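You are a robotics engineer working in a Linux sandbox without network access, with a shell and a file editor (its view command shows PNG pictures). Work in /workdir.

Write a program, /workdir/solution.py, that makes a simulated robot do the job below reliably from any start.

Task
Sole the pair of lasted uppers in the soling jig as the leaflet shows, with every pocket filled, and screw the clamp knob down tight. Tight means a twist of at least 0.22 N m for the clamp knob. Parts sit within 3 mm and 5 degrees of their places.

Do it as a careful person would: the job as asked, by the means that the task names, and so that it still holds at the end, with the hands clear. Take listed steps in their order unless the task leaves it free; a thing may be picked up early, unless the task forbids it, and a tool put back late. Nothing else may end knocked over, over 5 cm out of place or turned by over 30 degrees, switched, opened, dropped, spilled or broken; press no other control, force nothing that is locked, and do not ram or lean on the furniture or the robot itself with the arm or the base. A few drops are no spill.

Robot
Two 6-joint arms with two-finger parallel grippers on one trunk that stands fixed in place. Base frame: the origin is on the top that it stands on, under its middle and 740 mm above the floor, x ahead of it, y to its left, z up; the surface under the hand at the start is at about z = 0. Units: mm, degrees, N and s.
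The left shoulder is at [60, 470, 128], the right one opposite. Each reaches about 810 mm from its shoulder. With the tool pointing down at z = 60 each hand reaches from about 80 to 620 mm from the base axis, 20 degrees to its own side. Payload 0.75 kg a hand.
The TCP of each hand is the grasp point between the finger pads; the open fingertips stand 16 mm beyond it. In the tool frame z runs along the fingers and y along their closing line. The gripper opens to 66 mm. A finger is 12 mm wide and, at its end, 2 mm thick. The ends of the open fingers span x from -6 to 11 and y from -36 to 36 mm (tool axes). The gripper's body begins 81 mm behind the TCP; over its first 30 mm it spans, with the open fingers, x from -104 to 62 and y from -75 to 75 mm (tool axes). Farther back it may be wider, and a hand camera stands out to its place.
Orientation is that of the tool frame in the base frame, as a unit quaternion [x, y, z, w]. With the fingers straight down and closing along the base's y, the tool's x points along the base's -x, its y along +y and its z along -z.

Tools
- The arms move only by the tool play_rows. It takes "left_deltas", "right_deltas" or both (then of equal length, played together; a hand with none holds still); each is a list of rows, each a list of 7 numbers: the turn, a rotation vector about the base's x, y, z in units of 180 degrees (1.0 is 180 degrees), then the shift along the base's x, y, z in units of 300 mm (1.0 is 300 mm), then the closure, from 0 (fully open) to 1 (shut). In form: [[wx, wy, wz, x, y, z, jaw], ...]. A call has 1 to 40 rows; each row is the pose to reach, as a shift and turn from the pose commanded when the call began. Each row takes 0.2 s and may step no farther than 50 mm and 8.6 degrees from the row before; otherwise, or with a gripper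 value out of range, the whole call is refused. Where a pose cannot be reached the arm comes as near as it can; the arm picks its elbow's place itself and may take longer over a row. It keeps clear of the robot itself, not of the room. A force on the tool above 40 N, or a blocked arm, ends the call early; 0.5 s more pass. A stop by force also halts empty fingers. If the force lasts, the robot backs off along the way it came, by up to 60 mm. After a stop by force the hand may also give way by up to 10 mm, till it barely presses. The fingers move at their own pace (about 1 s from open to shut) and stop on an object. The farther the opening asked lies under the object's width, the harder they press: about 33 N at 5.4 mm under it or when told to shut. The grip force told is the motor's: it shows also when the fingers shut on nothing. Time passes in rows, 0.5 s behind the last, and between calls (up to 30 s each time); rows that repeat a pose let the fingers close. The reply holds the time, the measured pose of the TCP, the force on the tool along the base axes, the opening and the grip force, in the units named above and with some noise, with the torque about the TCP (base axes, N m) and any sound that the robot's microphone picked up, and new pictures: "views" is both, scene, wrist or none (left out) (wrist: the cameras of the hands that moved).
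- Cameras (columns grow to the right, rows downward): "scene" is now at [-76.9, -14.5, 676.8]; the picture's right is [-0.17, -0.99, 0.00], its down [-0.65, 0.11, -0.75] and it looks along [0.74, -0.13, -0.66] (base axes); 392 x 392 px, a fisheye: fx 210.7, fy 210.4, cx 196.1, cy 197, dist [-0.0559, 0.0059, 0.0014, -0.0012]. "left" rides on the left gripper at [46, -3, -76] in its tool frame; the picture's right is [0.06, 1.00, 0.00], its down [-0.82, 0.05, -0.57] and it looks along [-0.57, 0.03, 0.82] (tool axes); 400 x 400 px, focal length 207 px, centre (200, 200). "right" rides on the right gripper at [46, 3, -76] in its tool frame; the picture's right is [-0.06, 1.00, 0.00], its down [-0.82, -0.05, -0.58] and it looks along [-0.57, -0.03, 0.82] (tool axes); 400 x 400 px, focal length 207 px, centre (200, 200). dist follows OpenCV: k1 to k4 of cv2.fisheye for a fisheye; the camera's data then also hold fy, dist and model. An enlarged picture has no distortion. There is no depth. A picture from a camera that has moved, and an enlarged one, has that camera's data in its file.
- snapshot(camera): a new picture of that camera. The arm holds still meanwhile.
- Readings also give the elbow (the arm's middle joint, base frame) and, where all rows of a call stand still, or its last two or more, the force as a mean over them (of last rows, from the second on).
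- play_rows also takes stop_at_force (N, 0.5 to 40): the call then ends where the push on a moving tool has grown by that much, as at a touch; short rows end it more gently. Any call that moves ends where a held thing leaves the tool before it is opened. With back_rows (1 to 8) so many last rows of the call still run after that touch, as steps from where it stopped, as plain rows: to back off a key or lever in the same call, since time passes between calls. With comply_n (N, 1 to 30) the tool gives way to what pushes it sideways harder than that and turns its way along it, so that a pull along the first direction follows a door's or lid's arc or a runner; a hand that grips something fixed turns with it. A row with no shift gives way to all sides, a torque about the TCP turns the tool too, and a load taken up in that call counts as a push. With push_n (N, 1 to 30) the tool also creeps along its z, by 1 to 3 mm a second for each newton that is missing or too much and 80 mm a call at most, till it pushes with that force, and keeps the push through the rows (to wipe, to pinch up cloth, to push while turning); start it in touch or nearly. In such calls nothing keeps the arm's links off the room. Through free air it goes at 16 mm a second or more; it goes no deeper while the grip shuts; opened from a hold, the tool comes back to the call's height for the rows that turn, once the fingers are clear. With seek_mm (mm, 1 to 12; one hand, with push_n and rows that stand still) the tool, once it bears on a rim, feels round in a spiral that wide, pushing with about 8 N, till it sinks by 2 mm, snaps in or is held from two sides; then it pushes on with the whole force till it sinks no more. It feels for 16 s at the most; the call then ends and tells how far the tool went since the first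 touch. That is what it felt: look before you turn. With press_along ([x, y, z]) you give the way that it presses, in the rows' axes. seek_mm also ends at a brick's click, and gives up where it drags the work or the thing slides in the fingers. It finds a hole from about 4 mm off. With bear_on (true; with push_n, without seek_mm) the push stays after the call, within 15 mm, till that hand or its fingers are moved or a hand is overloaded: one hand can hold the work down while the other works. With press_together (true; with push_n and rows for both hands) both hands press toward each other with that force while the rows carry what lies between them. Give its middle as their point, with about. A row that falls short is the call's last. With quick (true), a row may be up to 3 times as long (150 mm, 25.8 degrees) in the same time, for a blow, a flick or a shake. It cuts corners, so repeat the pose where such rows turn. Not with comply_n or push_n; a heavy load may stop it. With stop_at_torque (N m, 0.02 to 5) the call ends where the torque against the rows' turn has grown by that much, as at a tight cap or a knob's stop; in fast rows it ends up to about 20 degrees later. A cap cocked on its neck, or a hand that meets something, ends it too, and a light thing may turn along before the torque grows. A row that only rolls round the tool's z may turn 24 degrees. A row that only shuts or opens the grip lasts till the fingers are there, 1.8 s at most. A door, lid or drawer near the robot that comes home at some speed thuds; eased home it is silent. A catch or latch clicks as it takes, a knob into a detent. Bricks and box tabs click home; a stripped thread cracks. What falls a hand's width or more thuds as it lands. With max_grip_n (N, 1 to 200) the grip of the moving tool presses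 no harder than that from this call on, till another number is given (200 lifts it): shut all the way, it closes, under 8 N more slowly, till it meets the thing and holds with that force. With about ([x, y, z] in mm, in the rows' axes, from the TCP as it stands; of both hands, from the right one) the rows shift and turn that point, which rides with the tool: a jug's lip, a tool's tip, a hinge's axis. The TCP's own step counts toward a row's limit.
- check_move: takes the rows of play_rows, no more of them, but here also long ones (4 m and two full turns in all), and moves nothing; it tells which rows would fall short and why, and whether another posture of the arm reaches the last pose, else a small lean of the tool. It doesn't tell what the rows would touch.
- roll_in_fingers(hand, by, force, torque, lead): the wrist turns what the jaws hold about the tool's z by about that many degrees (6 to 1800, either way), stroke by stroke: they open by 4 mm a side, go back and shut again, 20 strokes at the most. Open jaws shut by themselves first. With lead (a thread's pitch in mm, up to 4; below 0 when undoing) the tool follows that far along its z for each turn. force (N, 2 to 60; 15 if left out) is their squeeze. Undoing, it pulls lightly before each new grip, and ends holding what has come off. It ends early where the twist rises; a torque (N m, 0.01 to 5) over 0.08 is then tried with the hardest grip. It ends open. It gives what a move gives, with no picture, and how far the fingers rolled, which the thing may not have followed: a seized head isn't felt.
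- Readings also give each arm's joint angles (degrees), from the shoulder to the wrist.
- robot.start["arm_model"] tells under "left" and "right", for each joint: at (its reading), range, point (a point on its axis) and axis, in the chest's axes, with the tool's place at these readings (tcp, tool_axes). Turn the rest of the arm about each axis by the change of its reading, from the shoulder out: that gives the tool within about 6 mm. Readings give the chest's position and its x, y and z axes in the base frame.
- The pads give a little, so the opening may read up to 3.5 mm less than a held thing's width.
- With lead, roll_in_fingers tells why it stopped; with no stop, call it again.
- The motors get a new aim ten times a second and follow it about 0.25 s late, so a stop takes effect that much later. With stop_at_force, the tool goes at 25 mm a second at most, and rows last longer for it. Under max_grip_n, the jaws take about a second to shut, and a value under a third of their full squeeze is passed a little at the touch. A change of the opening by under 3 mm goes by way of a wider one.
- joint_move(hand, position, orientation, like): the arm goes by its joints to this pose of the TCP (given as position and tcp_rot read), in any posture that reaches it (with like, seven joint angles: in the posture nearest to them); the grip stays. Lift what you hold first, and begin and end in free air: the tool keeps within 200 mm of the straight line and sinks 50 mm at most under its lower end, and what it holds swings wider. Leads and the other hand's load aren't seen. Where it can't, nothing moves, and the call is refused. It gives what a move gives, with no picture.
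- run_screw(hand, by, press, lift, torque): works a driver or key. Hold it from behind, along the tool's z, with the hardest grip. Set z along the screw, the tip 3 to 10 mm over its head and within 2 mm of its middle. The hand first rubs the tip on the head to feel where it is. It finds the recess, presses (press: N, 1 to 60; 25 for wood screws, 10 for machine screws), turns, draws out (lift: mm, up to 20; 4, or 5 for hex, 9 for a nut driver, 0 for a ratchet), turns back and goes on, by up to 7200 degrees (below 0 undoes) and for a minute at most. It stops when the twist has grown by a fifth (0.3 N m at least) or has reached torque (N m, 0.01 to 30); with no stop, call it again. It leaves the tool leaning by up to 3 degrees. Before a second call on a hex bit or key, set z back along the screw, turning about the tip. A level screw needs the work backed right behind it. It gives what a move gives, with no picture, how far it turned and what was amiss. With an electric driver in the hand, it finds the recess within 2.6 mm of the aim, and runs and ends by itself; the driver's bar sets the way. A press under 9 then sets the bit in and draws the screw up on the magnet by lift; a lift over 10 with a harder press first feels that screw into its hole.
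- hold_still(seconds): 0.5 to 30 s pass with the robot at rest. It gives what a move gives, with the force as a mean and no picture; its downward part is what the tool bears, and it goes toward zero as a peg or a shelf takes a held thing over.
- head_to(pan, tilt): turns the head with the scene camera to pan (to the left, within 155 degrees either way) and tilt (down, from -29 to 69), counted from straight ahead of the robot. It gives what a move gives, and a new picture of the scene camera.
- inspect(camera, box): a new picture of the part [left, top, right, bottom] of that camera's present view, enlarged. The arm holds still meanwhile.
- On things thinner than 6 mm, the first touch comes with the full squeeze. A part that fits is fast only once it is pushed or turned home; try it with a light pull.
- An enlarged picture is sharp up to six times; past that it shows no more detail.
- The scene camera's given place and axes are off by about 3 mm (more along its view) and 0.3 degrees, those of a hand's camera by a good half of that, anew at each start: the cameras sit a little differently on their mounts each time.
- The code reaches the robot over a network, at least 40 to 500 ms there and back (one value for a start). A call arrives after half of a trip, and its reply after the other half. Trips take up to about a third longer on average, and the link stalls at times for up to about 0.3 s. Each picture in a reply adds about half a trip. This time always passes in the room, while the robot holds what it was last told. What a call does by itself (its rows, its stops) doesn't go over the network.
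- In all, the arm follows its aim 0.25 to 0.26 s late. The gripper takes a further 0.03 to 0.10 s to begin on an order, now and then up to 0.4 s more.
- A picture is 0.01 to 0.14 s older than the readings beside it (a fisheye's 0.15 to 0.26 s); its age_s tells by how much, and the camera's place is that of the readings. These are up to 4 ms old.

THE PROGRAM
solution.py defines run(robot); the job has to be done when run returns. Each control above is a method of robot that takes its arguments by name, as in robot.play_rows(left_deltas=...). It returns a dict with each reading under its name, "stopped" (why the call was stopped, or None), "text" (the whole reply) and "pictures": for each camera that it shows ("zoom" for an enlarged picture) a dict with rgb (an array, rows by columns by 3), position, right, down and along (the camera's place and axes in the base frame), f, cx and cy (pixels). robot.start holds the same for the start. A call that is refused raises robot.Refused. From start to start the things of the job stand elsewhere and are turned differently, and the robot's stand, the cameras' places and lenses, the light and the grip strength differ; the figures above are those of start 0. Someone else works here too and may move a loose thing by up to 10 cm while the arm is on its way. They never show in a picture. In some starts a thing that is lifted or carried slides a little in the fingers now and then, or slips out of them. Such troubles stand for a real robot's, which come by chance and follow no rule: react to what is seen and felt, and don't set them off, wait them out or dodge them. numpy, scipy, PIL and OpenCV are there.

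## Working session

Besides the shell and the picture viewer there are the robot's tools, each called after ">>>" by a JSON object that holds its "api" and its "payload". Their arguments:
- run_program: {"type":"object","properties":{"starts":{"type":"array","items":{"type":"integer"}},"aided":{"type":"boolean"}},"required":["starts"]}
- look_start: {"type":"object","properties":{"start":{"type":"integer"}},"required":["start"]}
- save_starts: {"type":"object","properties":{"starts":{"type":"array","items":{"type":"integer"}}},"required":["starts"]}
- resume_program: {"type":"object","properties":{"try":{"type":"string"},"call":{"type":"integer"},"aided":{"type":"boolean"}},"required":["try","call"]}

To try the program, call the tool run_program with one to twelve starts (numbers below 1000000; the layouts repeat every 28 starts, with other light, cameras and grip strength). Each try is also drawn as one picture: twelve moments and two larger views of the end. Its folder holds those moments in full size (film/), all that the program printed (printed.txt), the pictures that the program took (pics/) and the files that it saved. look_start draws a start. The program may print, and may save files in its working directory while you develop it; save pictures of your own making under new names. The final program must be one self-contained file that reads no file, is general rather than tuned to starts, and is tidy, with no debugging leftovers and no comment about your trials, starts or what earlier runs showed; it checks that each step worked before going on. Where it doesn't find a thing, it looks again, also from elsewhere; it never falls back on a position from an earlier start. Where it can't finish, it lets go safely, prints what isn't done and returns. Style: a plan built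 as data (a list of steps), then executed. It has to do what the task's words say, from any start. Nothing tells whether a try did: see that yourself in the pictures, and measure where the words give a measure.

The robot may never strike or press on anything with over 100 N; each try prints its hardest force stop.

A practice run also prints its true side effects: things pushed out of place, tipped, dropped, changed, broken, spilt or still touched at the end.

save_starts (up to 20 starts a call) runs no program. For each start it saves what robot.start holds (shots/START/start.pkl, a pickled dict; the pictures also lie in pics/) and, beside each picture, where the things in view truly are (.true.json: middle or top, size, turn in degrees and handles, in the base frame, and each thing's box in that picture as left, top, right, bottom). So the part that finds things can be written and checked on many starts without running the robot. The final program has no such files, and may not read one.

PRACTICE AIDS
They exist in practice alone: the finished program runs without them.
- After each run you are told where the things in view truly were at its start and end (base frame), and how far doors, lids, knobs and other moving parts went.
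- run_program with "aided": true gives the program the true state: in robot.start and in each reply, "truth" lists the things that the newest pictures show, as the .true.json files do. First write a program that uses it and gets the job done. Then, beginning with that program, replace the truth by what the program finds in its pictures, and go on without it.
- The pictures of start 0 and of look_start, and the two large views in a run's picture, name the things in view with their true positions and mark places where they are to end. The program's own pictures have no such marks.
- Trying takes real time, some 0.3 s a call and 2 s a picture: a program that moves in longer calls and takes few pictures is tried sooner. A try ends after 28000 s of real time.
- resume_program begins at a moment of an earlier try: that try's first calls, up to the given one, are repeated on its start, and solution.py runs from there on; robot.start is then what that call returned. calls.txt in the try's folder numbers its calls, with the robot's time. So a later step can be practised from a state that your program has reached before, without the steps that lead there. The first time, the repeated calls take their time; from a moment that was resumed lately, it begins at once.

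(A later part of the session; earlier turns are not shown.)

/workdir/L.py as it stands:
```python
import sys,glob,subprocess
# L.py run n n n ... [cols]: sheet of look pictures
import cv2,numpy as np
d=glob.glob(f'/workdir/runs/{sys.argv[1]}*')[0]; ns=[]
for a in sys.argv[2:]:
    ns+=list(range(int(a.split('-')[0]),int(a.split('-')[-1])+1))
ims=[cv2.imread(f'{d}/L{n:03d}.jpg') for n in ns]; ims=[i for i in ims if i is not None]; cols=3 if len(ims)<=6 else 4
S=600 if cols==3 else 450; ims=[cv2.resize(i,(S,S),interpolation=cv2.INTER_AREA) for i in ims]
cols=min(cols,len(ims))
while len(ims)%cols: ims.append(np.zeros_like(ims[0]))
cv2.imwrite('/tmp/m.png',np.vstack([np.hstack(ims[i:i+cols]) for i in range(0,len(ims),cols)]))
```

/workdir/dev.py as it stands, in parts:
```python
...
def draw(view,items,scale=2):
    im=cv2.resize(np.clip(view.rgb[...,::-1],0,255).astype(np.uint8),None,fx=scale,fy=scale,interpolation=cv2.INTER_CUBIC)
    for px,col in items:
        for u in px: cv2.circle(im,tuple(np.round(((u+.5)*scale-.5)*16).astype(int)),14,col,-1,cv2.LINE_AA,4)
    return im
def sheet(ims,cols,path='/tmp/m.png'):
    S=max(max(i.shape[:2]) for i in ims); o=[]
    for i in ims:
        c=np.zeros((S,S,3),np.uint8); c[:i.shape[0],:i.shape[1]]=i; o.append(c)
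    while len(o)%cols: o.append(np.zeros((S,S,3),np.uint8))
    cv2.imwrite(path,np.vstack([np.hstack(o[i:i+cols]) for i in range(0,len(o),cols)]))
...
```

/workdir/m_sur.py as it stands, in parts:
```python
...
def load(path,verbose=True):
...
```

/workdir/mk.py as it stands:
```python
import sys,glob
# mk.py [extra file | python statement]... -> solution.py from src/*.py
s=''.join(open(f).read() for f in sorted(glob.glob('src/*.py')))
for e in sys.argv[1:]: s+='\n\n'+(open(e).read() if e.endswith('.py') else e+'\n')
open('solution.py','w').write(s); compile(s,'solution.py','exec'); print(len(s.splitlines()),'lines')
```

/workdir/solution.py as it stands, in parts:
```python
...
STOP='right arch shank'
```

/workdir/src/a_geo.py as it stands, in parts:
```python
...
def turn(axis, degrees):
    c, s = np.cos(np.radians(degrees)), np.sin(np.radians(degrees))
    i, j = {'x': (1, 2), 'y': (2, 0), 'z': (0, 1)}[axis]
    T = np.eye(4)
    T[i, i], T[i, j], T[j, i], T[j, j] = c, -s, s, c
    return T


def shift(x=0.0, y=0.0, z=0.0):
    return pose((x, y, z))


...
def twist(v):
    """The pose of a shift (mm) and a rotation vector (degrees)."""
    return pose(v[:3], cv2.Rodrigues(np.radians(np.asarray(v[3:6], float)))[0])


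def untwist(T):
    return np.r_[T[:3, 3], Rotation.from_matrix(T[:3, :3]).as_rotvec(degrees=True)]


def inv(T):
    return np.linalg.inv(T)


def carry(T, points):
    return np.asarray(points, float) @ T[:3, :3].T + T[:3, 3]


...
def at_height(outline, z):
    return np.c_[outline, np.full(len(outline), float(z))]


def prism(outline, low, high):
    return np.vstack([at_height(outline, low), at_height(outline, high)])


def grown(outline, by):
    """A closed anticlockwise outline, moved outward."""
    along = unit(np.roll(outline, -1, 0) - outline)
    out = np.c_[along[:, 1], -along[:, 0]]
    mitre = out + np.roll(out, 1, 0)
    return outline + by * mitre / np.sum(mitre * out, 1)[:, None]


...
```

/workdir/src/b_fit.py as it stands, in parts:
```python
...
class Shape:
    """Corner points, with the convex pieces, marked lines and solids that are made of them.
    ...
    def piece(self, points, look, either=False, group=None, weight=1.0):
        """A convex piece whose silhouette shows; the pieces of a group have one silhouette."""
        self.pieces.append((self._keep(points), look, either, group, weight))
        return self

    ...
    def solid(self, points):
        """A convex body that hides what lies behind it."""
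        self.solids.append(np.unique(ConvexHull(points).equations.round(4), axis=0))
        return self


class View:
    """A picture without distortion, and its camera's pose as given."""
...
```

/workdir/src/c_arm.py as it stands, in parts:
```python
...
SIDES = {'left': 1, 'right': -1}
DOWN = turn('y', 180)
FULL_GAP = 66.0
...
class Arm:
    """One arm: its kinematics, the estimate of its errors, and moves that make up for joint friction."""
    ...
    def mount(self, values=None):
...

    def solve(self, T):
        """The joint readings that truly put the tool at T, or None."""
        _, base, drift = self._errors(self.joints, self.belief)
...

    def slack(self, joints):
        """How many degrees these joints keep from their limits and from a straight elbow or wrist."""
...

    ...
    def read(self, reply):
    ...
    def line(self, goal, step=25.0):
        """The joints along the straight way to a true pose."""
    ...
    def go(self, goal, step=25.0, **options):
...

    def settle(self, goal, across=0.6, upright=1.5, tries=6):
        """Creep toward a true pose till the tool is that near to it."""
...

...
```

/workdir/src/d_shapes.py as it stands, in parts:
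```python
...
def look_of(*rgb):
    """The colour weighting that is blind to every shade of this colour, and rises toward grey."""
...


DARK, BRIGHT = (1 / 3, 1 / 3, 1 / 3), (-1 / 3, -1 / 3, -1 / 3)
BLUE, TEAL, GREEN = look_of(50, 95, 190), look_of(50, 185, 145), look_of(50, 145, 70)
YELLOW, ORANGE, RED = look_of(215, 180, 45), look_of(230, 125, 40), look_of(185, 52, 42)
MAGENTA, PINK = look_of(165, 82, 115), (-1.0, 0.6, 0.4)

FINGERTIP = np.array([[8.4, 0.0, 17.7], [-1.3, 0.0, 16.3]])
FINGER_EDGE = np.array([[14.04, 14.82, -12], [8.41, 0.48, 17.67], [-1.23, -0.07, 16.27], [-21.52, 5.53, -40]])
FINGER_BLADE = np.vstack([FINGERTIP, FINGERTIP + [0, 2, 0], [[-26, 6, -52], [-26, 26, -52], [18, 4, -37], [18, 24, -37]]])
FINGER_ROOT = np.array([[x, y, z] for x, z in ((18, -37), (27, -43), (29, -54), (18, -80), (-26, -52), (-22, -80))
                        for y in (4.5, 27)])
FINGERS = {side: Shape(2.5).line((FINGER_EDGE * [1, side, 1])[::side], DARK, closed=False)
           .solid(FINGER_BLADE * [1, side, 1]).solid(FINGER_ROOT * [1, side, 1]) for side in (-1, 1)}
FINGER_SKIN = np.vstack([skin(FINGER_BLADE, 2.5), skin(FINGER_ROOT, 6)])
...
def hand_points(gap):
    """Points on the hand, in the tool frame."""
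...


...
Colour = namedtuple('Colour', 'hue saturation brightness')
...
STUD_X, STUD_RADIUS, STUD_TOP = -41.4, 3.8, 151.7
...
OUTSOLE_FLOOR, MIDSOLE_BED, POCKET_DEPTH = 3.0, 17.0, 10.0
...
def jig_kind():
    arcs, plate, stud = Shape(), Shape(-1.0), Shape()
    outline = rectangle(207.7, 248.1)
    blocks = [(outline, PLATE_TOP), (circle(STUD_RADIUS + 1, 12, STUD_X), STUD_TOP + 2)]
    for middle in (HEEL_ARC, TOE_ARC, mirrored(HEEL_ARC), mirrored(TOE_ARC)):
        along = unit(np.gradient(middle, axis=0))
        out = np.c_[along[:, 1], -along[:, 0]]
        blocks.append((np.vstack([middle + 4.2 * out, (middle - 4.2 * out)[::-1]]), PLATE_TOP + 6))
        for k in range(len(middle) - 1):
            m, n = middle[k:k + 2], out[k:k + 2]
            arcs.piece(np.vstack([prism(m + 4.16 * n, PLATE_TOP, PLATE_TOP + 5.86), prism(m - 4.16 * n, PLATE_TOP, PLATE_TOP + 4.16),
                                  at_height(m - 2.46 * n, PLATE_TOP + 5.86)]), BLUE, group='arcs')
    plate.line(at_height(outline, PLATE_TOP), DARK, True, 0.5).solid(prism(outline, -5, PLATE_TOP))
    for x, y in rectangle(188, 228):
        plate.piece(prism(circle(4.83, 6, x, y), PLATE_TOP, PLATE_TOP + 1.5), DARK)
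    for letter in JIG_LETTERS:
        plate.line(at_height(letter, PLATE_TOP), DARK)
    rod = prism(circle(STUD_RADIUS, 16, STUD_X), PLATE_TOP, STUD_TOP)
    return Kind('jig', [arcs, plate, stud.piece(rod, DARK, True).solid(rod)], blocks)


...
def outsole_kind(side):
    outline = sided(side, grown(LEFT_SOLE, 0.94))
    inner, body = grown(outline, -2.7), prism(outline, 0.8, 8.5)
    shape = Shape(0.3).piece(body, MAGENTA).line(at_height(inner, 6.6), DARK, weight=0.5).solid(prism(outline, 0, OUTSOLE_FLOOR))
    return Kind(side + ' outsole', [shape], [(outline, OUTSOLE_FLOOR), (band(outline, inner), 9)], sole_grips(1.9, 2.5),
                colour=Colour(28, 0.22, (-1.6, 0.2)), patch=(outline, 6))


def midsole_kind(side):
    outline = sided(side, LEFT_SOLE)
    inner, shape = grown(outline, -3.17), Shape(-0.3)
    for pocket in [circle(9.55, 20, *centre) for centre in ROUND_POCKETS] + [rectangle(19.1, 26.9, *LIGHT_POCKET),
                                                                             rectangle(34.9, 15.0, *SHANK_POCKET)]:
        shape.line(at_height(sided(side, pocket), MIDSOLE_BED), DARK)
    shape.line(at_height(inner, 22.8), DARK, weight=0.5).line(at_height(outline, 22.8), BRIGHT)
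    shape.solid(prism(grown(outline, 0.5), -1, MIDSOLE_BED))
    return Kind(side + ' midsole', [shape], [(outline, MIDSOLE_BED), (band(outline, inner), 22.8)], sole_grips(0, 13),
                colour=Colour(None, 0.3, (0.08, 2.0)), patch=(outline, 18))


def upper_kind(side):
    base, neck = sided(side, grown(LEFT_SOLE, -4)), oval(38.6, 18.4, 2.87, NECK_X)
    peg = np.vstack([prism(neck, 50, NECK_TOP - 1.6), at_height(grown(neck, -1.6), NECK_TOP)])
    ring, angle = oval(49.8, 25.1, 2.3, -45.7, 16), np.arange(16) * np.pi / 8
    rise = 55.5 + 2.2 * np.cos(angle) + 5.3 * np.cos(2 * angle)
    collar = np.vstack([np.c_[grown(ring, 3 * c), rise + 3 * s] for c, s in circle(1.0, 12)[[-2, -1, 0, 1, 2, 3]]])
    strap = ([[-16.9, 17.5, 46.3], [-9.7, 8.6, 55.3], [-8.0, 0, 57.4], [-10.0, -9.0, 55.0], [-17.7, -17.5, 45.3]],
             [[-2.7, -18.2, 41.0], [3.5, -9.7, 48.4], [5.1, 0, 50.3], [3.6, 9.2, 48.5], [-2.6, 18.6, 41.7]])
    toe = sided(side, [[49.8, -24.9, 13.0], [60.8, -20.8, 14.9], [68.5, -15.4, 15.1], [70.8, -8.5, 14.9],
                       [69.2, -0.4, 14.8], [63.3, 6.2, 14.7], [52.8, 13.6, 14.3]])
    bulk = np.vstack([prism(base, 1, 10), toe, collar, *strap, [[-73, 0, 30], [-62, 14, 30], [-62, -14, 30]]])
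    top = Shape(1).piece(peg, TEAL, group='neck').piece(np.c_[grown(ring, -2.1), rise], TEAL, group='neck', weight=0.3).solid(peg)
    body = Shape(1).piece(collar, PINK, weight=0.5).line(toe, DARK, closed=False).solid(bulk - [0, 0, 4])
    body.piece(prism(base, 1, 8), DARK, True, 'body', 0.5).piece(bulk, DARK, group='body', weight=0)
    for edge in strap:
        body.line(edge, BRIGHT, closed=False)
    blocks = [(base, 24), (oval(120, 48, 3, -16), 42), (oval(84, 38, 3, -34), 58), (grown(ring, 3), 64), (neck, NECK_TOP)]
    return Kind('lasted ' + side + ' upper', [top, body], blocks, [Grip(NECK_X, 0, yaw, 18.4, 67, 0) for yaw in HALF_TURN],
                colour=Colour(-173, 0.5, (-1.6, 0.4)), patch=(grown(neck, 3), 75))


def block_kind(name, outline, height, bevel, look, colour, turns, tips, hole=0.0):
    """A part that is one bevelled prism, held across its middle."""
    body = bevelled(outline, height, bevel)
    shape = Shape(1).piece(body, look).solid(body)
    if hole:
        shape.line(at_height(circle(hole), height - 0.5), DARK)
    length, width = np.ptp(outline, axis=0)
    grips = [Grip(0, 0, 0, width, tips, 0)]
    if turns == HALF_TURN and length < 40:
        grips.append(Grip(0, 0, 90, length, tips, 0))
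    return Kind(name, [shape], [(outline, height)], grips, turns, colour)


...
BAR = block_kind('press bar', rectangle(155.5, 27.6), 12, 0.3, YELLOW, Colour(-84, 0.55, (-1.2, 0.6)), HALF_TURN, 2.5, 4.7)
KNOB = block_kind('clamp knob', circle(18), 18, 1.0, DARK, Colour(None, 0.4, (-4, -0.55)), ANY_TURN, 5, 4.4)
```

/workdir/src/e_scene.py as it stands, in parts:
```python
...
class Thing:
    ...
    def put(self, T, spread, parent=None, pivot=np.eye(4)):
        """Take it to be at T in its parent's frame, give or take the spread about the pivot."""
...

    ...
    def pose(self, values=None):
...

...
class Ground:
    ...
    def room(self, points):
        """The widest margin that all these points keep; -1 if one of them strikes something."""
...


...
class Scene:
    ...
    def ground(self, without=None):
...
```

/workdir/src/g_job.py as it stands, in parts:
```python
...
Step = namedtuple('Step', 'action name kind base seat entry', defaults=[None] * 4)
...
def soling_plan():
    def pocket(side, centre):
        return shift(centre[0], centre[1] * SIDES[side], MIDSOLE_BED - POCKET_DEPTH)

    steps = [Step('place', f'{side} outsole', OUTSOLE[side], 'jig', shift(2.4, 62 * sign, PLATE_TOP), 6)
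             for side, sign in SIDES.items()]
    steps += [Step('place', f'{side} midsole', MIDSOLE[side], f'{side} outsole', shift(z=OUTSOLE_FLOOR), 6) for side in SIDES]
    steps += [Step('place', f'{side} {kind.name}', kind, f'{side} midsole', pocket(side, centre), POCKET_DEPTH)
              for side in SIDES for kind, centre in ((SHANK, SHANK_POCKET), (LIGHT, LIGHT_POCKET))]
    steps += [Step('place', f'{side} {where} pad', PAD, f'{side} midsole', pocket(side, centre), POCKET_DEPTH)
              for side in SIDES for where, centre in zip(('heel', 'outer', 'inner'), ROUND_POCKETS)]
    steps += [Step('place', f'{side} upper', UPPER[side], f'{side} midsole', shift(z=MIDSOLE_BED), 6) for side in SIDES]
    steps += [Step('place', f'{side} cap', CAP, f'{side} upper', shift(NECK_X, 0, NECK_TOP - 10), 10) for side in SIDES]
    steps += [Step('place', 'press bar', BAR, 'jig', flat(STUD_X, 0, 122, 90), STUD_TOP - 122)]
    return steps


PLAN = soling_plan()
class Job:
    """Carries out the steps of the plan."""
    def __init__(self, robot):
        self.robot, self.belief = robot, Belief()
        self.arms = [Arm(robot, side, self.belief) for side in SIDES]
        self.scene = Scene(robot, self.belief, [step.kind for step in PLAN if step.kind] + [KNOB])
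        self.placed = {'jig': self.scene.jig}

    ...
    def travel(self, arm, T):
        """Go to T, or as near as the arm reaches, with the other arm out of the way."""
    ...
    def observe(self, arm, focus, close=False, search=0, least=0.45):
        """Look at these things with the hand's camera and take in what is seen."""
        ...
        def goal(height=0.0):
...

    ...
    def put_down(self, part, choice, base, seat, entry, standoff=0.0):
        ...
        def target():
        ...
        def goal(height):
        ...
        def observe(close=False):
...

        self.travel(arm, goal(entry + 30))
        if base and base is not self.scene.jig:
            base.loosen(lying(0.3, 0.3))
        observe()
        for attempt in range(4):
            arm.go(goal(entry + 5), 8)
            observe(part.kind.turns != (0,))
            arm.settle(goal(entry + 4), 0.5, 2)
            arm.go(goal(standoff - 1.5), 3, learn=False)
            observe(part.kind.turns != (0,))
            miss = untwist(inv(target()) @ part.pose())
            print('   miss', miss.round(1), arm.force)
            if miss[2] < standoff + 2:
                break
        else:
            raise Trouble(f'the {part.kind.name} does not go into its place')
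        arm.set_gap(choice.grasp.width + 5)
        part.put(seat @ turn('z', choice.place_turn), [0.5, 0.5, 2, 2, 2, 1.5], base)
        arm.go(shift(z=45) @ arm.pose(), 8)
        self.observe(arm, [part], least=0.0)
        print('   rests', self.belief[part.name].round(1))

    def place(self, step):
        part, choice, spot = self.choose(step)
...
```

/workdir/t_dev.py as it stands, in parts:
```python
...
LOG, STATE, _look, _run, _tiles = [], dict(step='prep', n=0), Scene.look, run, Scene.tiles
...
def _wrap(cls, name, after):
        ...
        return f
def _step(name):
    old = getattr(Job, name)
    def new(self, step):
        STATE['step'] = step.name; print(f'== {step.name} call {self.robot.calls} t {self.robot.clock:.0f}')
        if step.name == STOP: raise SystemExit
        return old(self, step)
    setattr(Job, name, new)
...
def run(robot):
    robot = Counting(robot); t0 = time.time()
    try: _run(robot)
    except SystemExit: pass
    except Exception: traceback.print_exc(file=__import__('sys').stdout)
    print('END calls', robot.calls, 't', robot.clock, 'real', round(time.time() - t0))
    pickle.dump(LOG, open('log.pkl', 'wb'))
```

View /tmp/m.png

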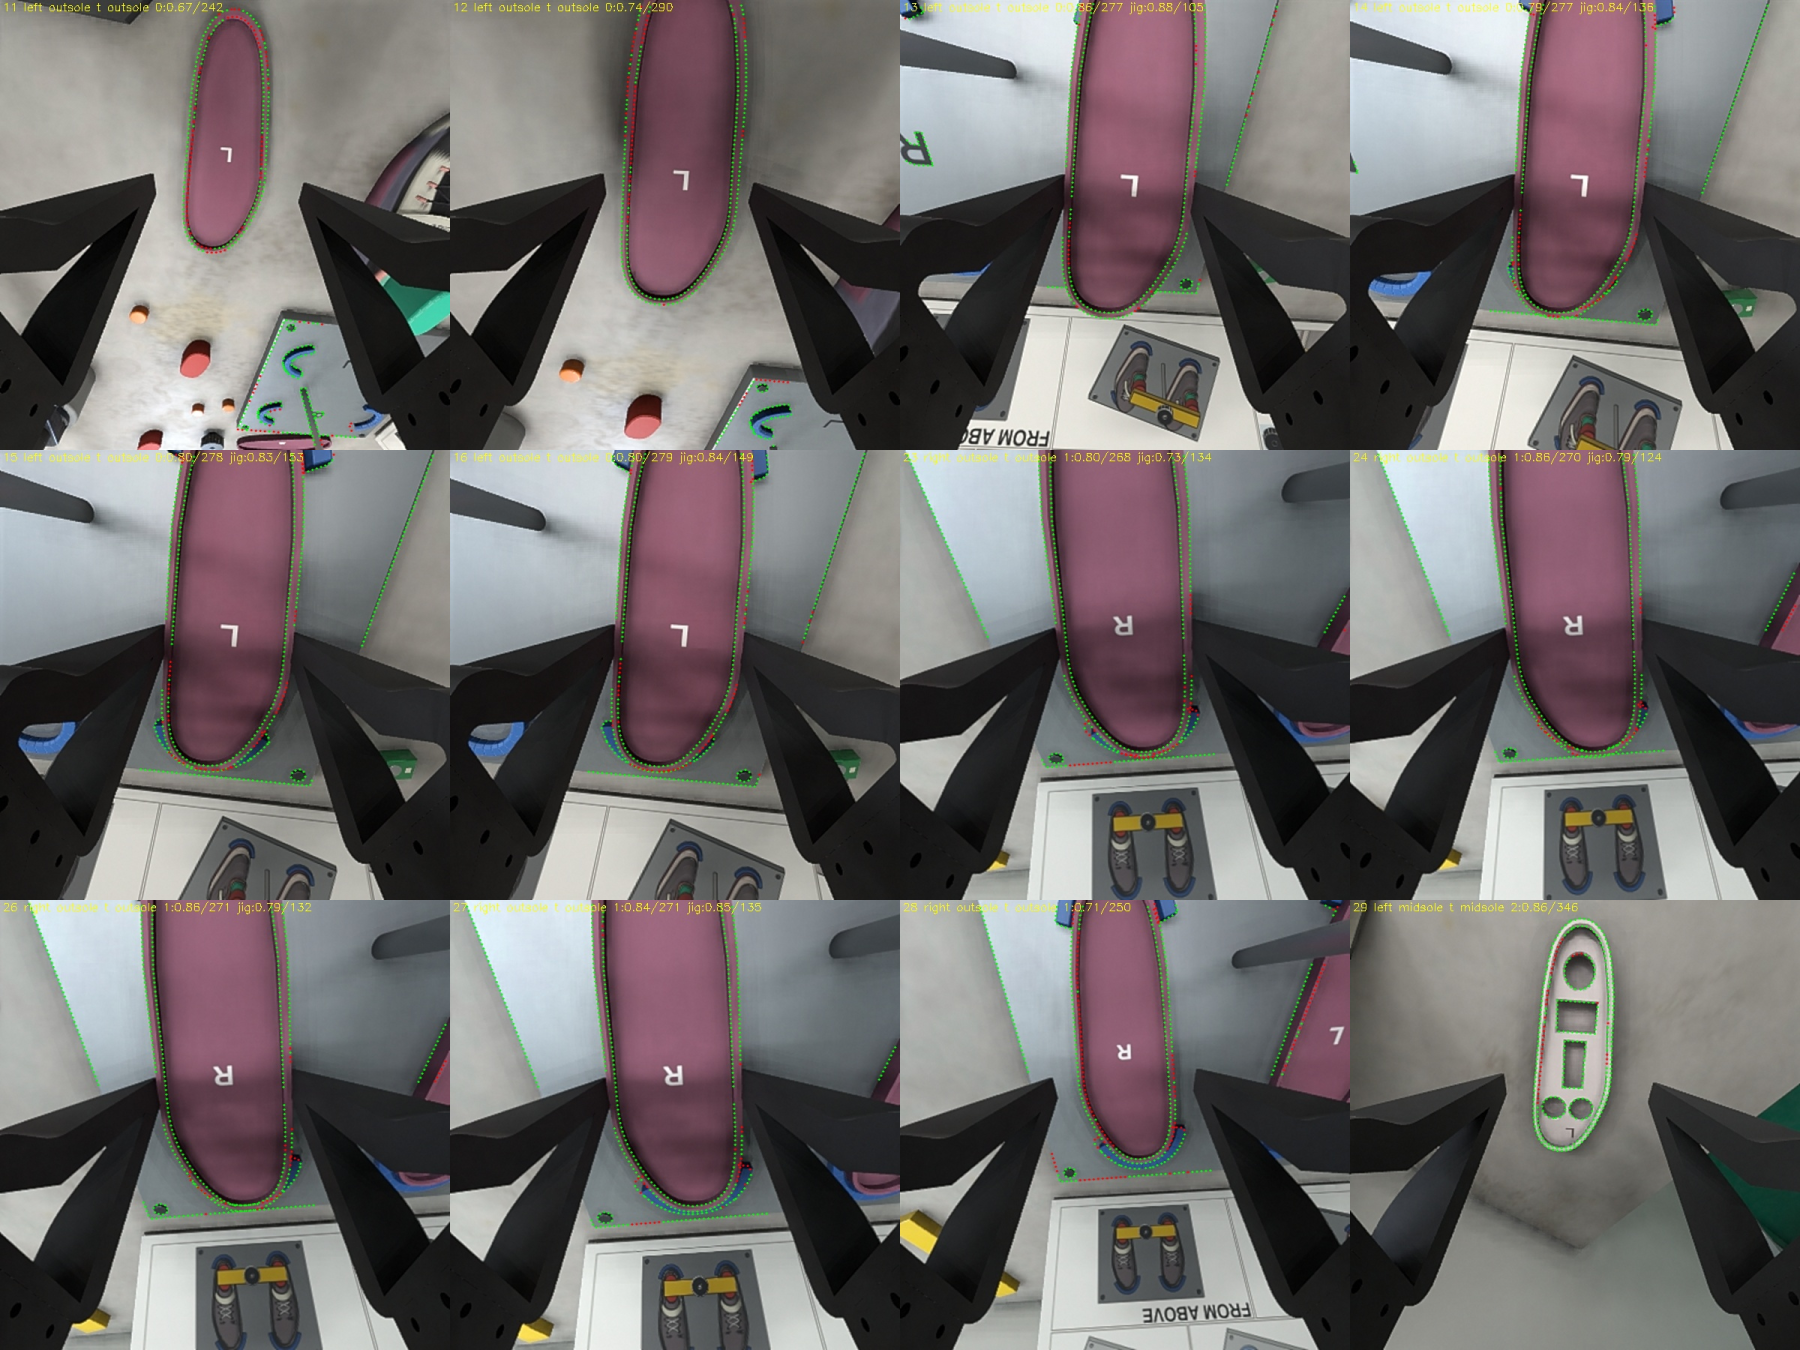

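```bash
cd /workdir && python L.py 013 37 39 40 42-46 48-51
```

```text
(no output)
```

View /tmp/m.png

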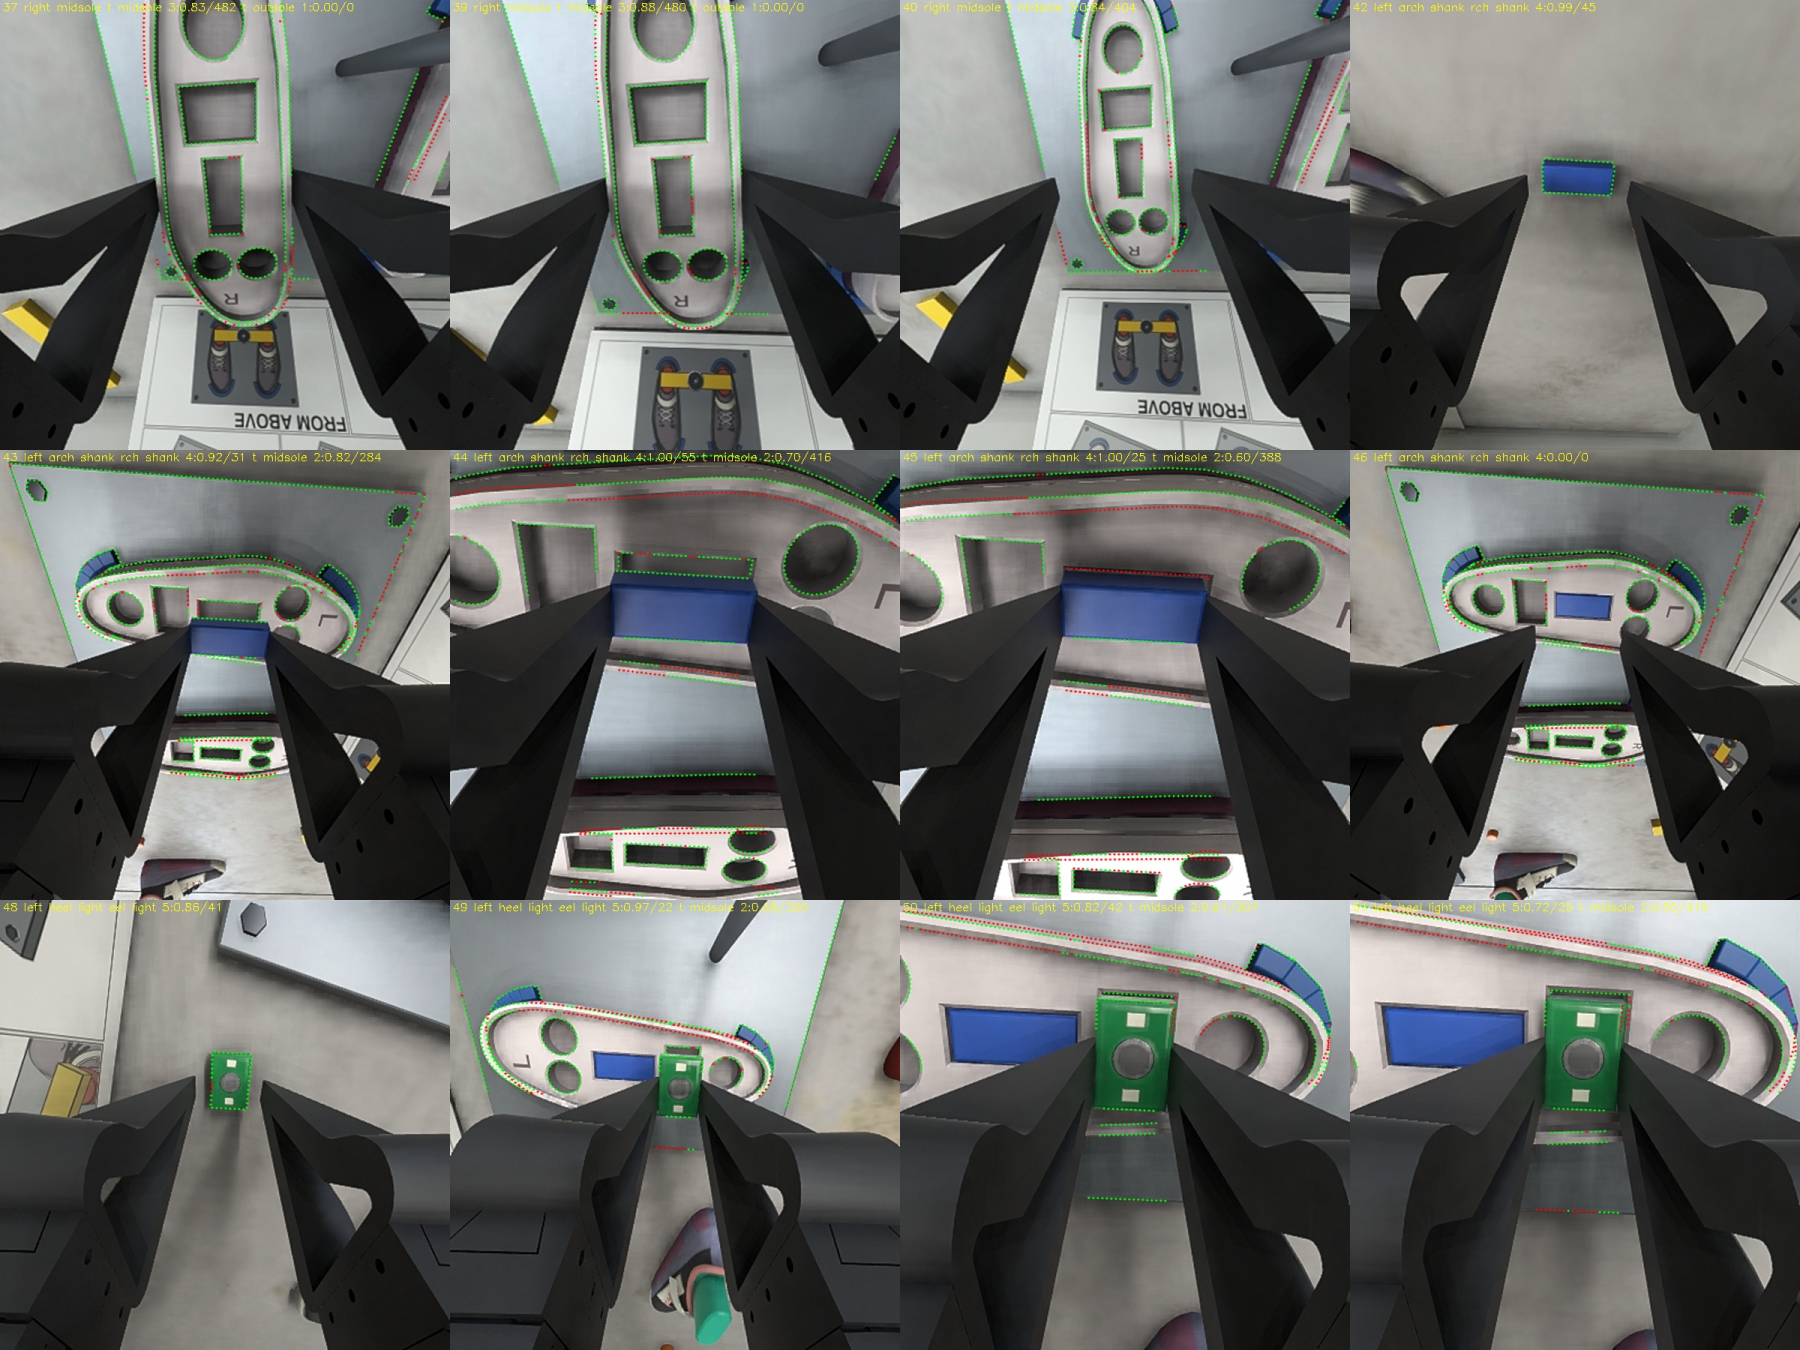

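```bash
cd /workdir && cat >> dev.py <<'E'
def mkview(d):
    v=View.__new__(View); v.__dict__=dict(d); v.rgb=v.rgb.astype(np.float32); return v
def looks(run):
    L=pickle.load(open(glob.glob(f'/workdir/runs/{run}*/log.pkl')[0],'rb')); out={}
    for l in L:
        if l['n']>0: l['v']=mkview(l['view']); out[l['n']]=l
    return out
E
python - <<'E'
exec(open('dev.py').read())
L=looks('013')
sheet([draw(L[n]['v'],[],2.2) for n in(44,50)]+[cv2.resize(cv2.imread(f'runs/013_start0/L0{n}.jpg'),(880,880)) for n in(44,50)],2)
E
```

```text
(no output)
```

View /tmp/m.png

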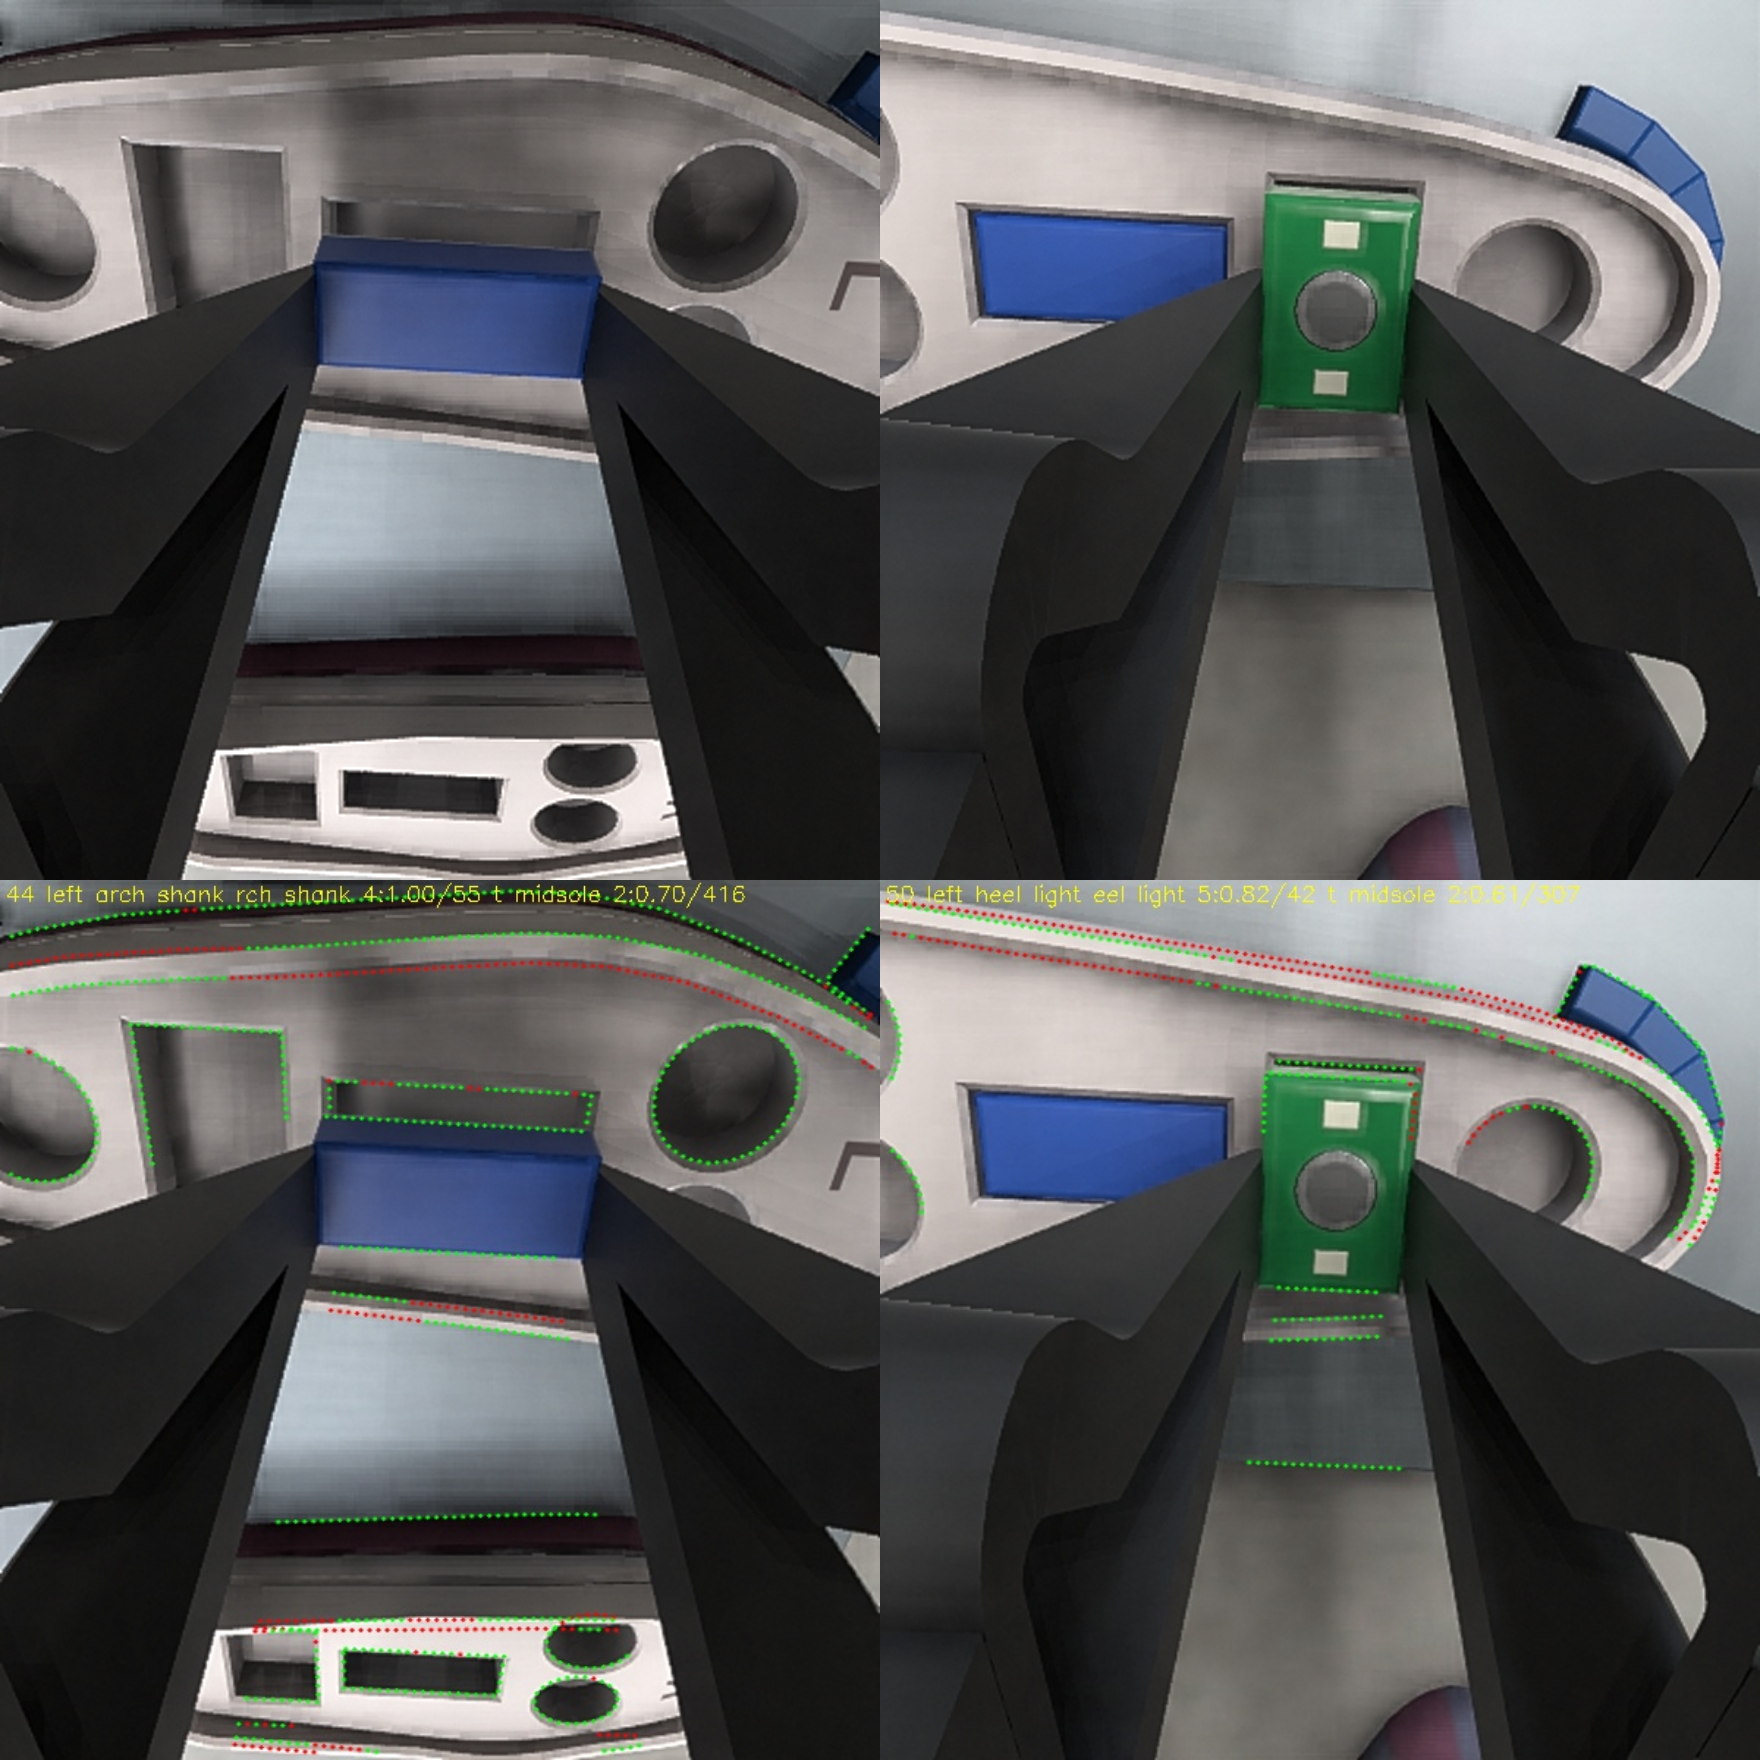

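```bash
cd /workdir && python - <<'E'
s=open('src/d_shapes.py').read()
s=s.replace('''DARK, BRIGHT = (1''','''def tint_of(*rgb):
    """The colour weighting that is blind to every grey, and rises away from this colour."""
    look = np.mean(rgb) - np.array(rgb, float)
    return tuple(look / np.abs(look).max())


DARK, BRIGHT = (1''')
a=s.index("BLUE, TEAL, GREEN ="); b=s.index("FINGERTIP =")
s=s[:a]+'''BLUE, TEAL, GREEN, MAGENTA = (50, 95, 190), (50, 185, 145), (50, 145, 70), (165, 82, 115)
YELLOW, ORANGE, RED, PINK = (215, 180, 45), (230, 125, 40), (185, 52, 42), (215, 135, 130)

'''+s[b:]
s=s.replace("PLATE_TOP + 5.86)]), BLUE, group","PLATE_TOP + 5.86)]), look_of(*BLUE), group")
s=s.replace("piece(body, MAGENTA)","piece(body, look_of(*MAGENTA))").replace("piece(peg, TEAL,","piece(peg, look_of(*TEAL),").replace("rise], TEAL,","rise], tint_of(*TEAL),").replace("piece(collar, PINK,","piece(collar, tint_of(*PINK),")
s=s.replace("def block_kind(name, outline, height, bevel, look, colour,","def block_kind(name, outline, height, bevel, rgb, colour,")
s=s.replace("""    shape = Shape(1).piece(body, look).solid(body)
""","""    shape = Shape(0.3).piece(body, look_of(*rgb) if rgb else DARK).solid(body)
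    if rgb:
        shape.line(at_height(grown(outline, -bevel / 4), height - bevel / 2), tint_of(*rgb), weight=0.5)
""").replace("18, 1.0, DARK, Colour(None","18, 1.0, None, Colour(None")
s=s.replace("""FINGERS = {side: Shape(2.5).line((FINGER_EDGE * [1, side, 1])[::side], DARK, closed=False)
           .solid(FINGER_BLADE * [1, side, 1]).solid(FINGER_ROOT * [1, side, 1]) for side in (-1, 1)}""",
"""FINGERS = {side: Shape(2.0).line((FINGER_EDGE * [1, side, 1])[::side], DARK, closed=False)
           .solid(np.maximum(FINGER_BLADE, [-99, 2.9, -99]) * [1, side, 1]).solid(FINGER_ROOT * [1, side, 1]) for side in (-1, 1)}""")
s=s.replace("shape.solid(prism(grown(outline, 0.5), -1, MIDSOLE_BED))","shape.solid(prism(grown(outline, 0.5), -1, MIDSOLE_BED - 2.5))")
s=s.replace("Shape(0.3).piece(body, look_of(*MAGENTA))","Shape(0.5).piece(body, look_of(*MAGENTA))").replace(".solid(prism(outline, 0, OUTSOLE_FLOOR))",".solid(prism(outline, 0, 7))")
open('src/d_shapes.py','w').write(s)

s=open('src/g_job.py').read()
s=s.replace("""            arm.settle(goal(entry + 4), 0.5, 2)
            arm.go(goal(standoff - 1.5), 3, learn=False)
""","""            arm.settle(goal(entry + 2.5), 0.4, 1.5)
            arm.go(goal(standoff - 1.5), 2, learn=False)
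""")
s=s.replace("""            print('   miss', miss.round(1), arm.force)
            if miss[2] < standoff + 2:""","""            proud = carry(inv(target()) @ part.pose(), at_height(part.kind.blocks[0][0], 0))[:, 2].max() - standoff
            print('   miss', miss.round(1), 'proud', round(proud, 1), arm.force)
            if proud < 2.5:""")
s=s.replace("""        print('   rests', self.belief[part.name].round(1))
""","""        print('   rests', self.belief[part.name].round(1))
        part.put(part.before @ twist(self.belief[part.name] * [1, 1, 0, 0, 0, 1]), [0.4, 0.4, 0.2, 0.1, 0.1, 0.3], base)
""")
s=s.replace("STUD_TOP - 122)]\n","STUD_TOP - 122)]\n    steps += [Step('place', 'clamp knob', KNOB, 'jig', shift(STUD_X, 0, STUD_TOP - 2), 2)]\n").replace(" + [KNOB])",")")
open('src/g_job.py','w').write(s)

s=open('t_dev.py').read()
s=s.replace("""        if step.name == STOP: raise SystemExit
        return old(self, step)""","""        pickle.dump(dump(self), open(f'state_{self.robot.calls}.pkl', 'wb'))
        if step.name == STOP: raise SystemExit
        r = old(self, step)
        if step.name in TOURS: tour(self, step)
        return r""")
s=s.replace("def _step(name):",'''STOP, TOURS, RESUME, MOVES = None, (), None, True
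def _go(s, r, goal, step=25.0, **k):
    if MOVES and step <= 8: print('    go', step, (s.pose()[:3, 3] - goal[:3, 3]).round(1), untwist(s.pose() @ inv(goal))[3:].round(1))
_wrap(Arm, 'go', _go)
def dump(job):
    nm = lambda p: None if p is None else getattr(p, 'name', None) or p.side
    return dict(belief=job.belief.__dict__, calls=job.robot.calls, placed={k: v.name for k, v in job.placed.items()},
                arms=[{k: v for k, v in a.__dict__.items() if k not in ('robot', 'belief', 'reply')} for a in job.arms],
                things={t.name: {**{k: v for k, v in t.__dict__.items() if k not in ('belief', 'kind')}, 'parent': nm(t.parent)} for t in [job.scene.jig, job.scene.leaflet] + job.scene.parts})
def restore(robot, d):
    init = Arm.__init__
    def fake(self, robot, side, belief): self.__dict__.update(d['arms'][side == 'right']); self.robot, self.belief = robot, belief
    Arm.__init__ = fake; job = Job(robot); Arm.__init__ = init
    job.belief.__dict__.update(d['belief']); T = {t.name: t for t in [job.scene.jig, job.scene.leaflet] + job.scene.parts}; T.update({a.side: a for a in job.arms})
    for n, v in d['things'].items(): T[n].__dict__.update(v); T[n].parent = T.get(v['parent'])
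    job.placed = {k: T[v] for k, v in d['placed'].items()}
    return job
def tour(job, step):
    part = job.placed[step.name]; STATE['step'] = 'tour ' + step.name; ground = job.scene.ground()
    for side in ('left', 'right'):
        arm = job.arms[side == 'right']; sign = SIDES[side]; arm.closure = 0.0; n = 0
        c = carry(job.scene.jig.pose(), [-10, 50 * sign, part.pose()[2, 3] + part.kind.height / 2])
        for yaw, lean, bearing, dist in ((0, 5, 0, 200), (90, 10, -90, 200), (-90, 25, -90, 210), (170, 10, -30, 200), (-140, 30, -40, 220), (40, 35, -50, 210), (-40, 20, -40, 190), (130, 25, -60, 220)):
            R = turn('z', sign * bearing) @ turn('y', -lean) @ turn('z', sign * (yaw - bearing)) @ DOWN
            for extra in (0, 30, 60):
                T = shift(*(c - (dist + extra) * carry(R, [-0.12, 0, 0.99]) - carry(R, arm.mount()[:3, 3]))) @ R
                if arm.slack(arm.solve(T)) < 0 or ground.room(carry(shift(z=-10) @ T, hand_points(FULL_GAP))) < 11: continue
                try: job.travel(arm, T); job.observe(arm, [job.scene.jig], least=0.0)
                except Trouble as e: print(e)
                break
def _step(name):''')
s=s.replace("    try: _run(robot)\n","""    try:
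        if RESUME:
            d = pickle.loads(__import__('base64').b64decode(RESUME)); robot.calls = d['calls']; job = restore(robot, d)
            if 'EXPERIMENT' in globals(): EXPERIMENT(job)
            else:
                for step in PLAN:
                    if step.name not in job.placed: getattr(job, step.action)(step)
        else: _run(robot)
""")
open('t_dev.py','w').write(s)
s=open('mk.py').read()
s=s.replace("for e in sys.argv[1:]: s+=","import base64\nfor e in sys.argv[1:]: s+='\\nRESUME='+repr(base64.b64encode(open(e,'rb').read()))+'\\n' if e.endswith('.pkl') else ")
open('mk.py','w').write(s)
E
python mk.py t_dev.py "STOP='clamp knob'; TOURS=('right outsole','right midsole','right inner pad','right upper','right cap','press bar')"
```

```text
1561 lines
```

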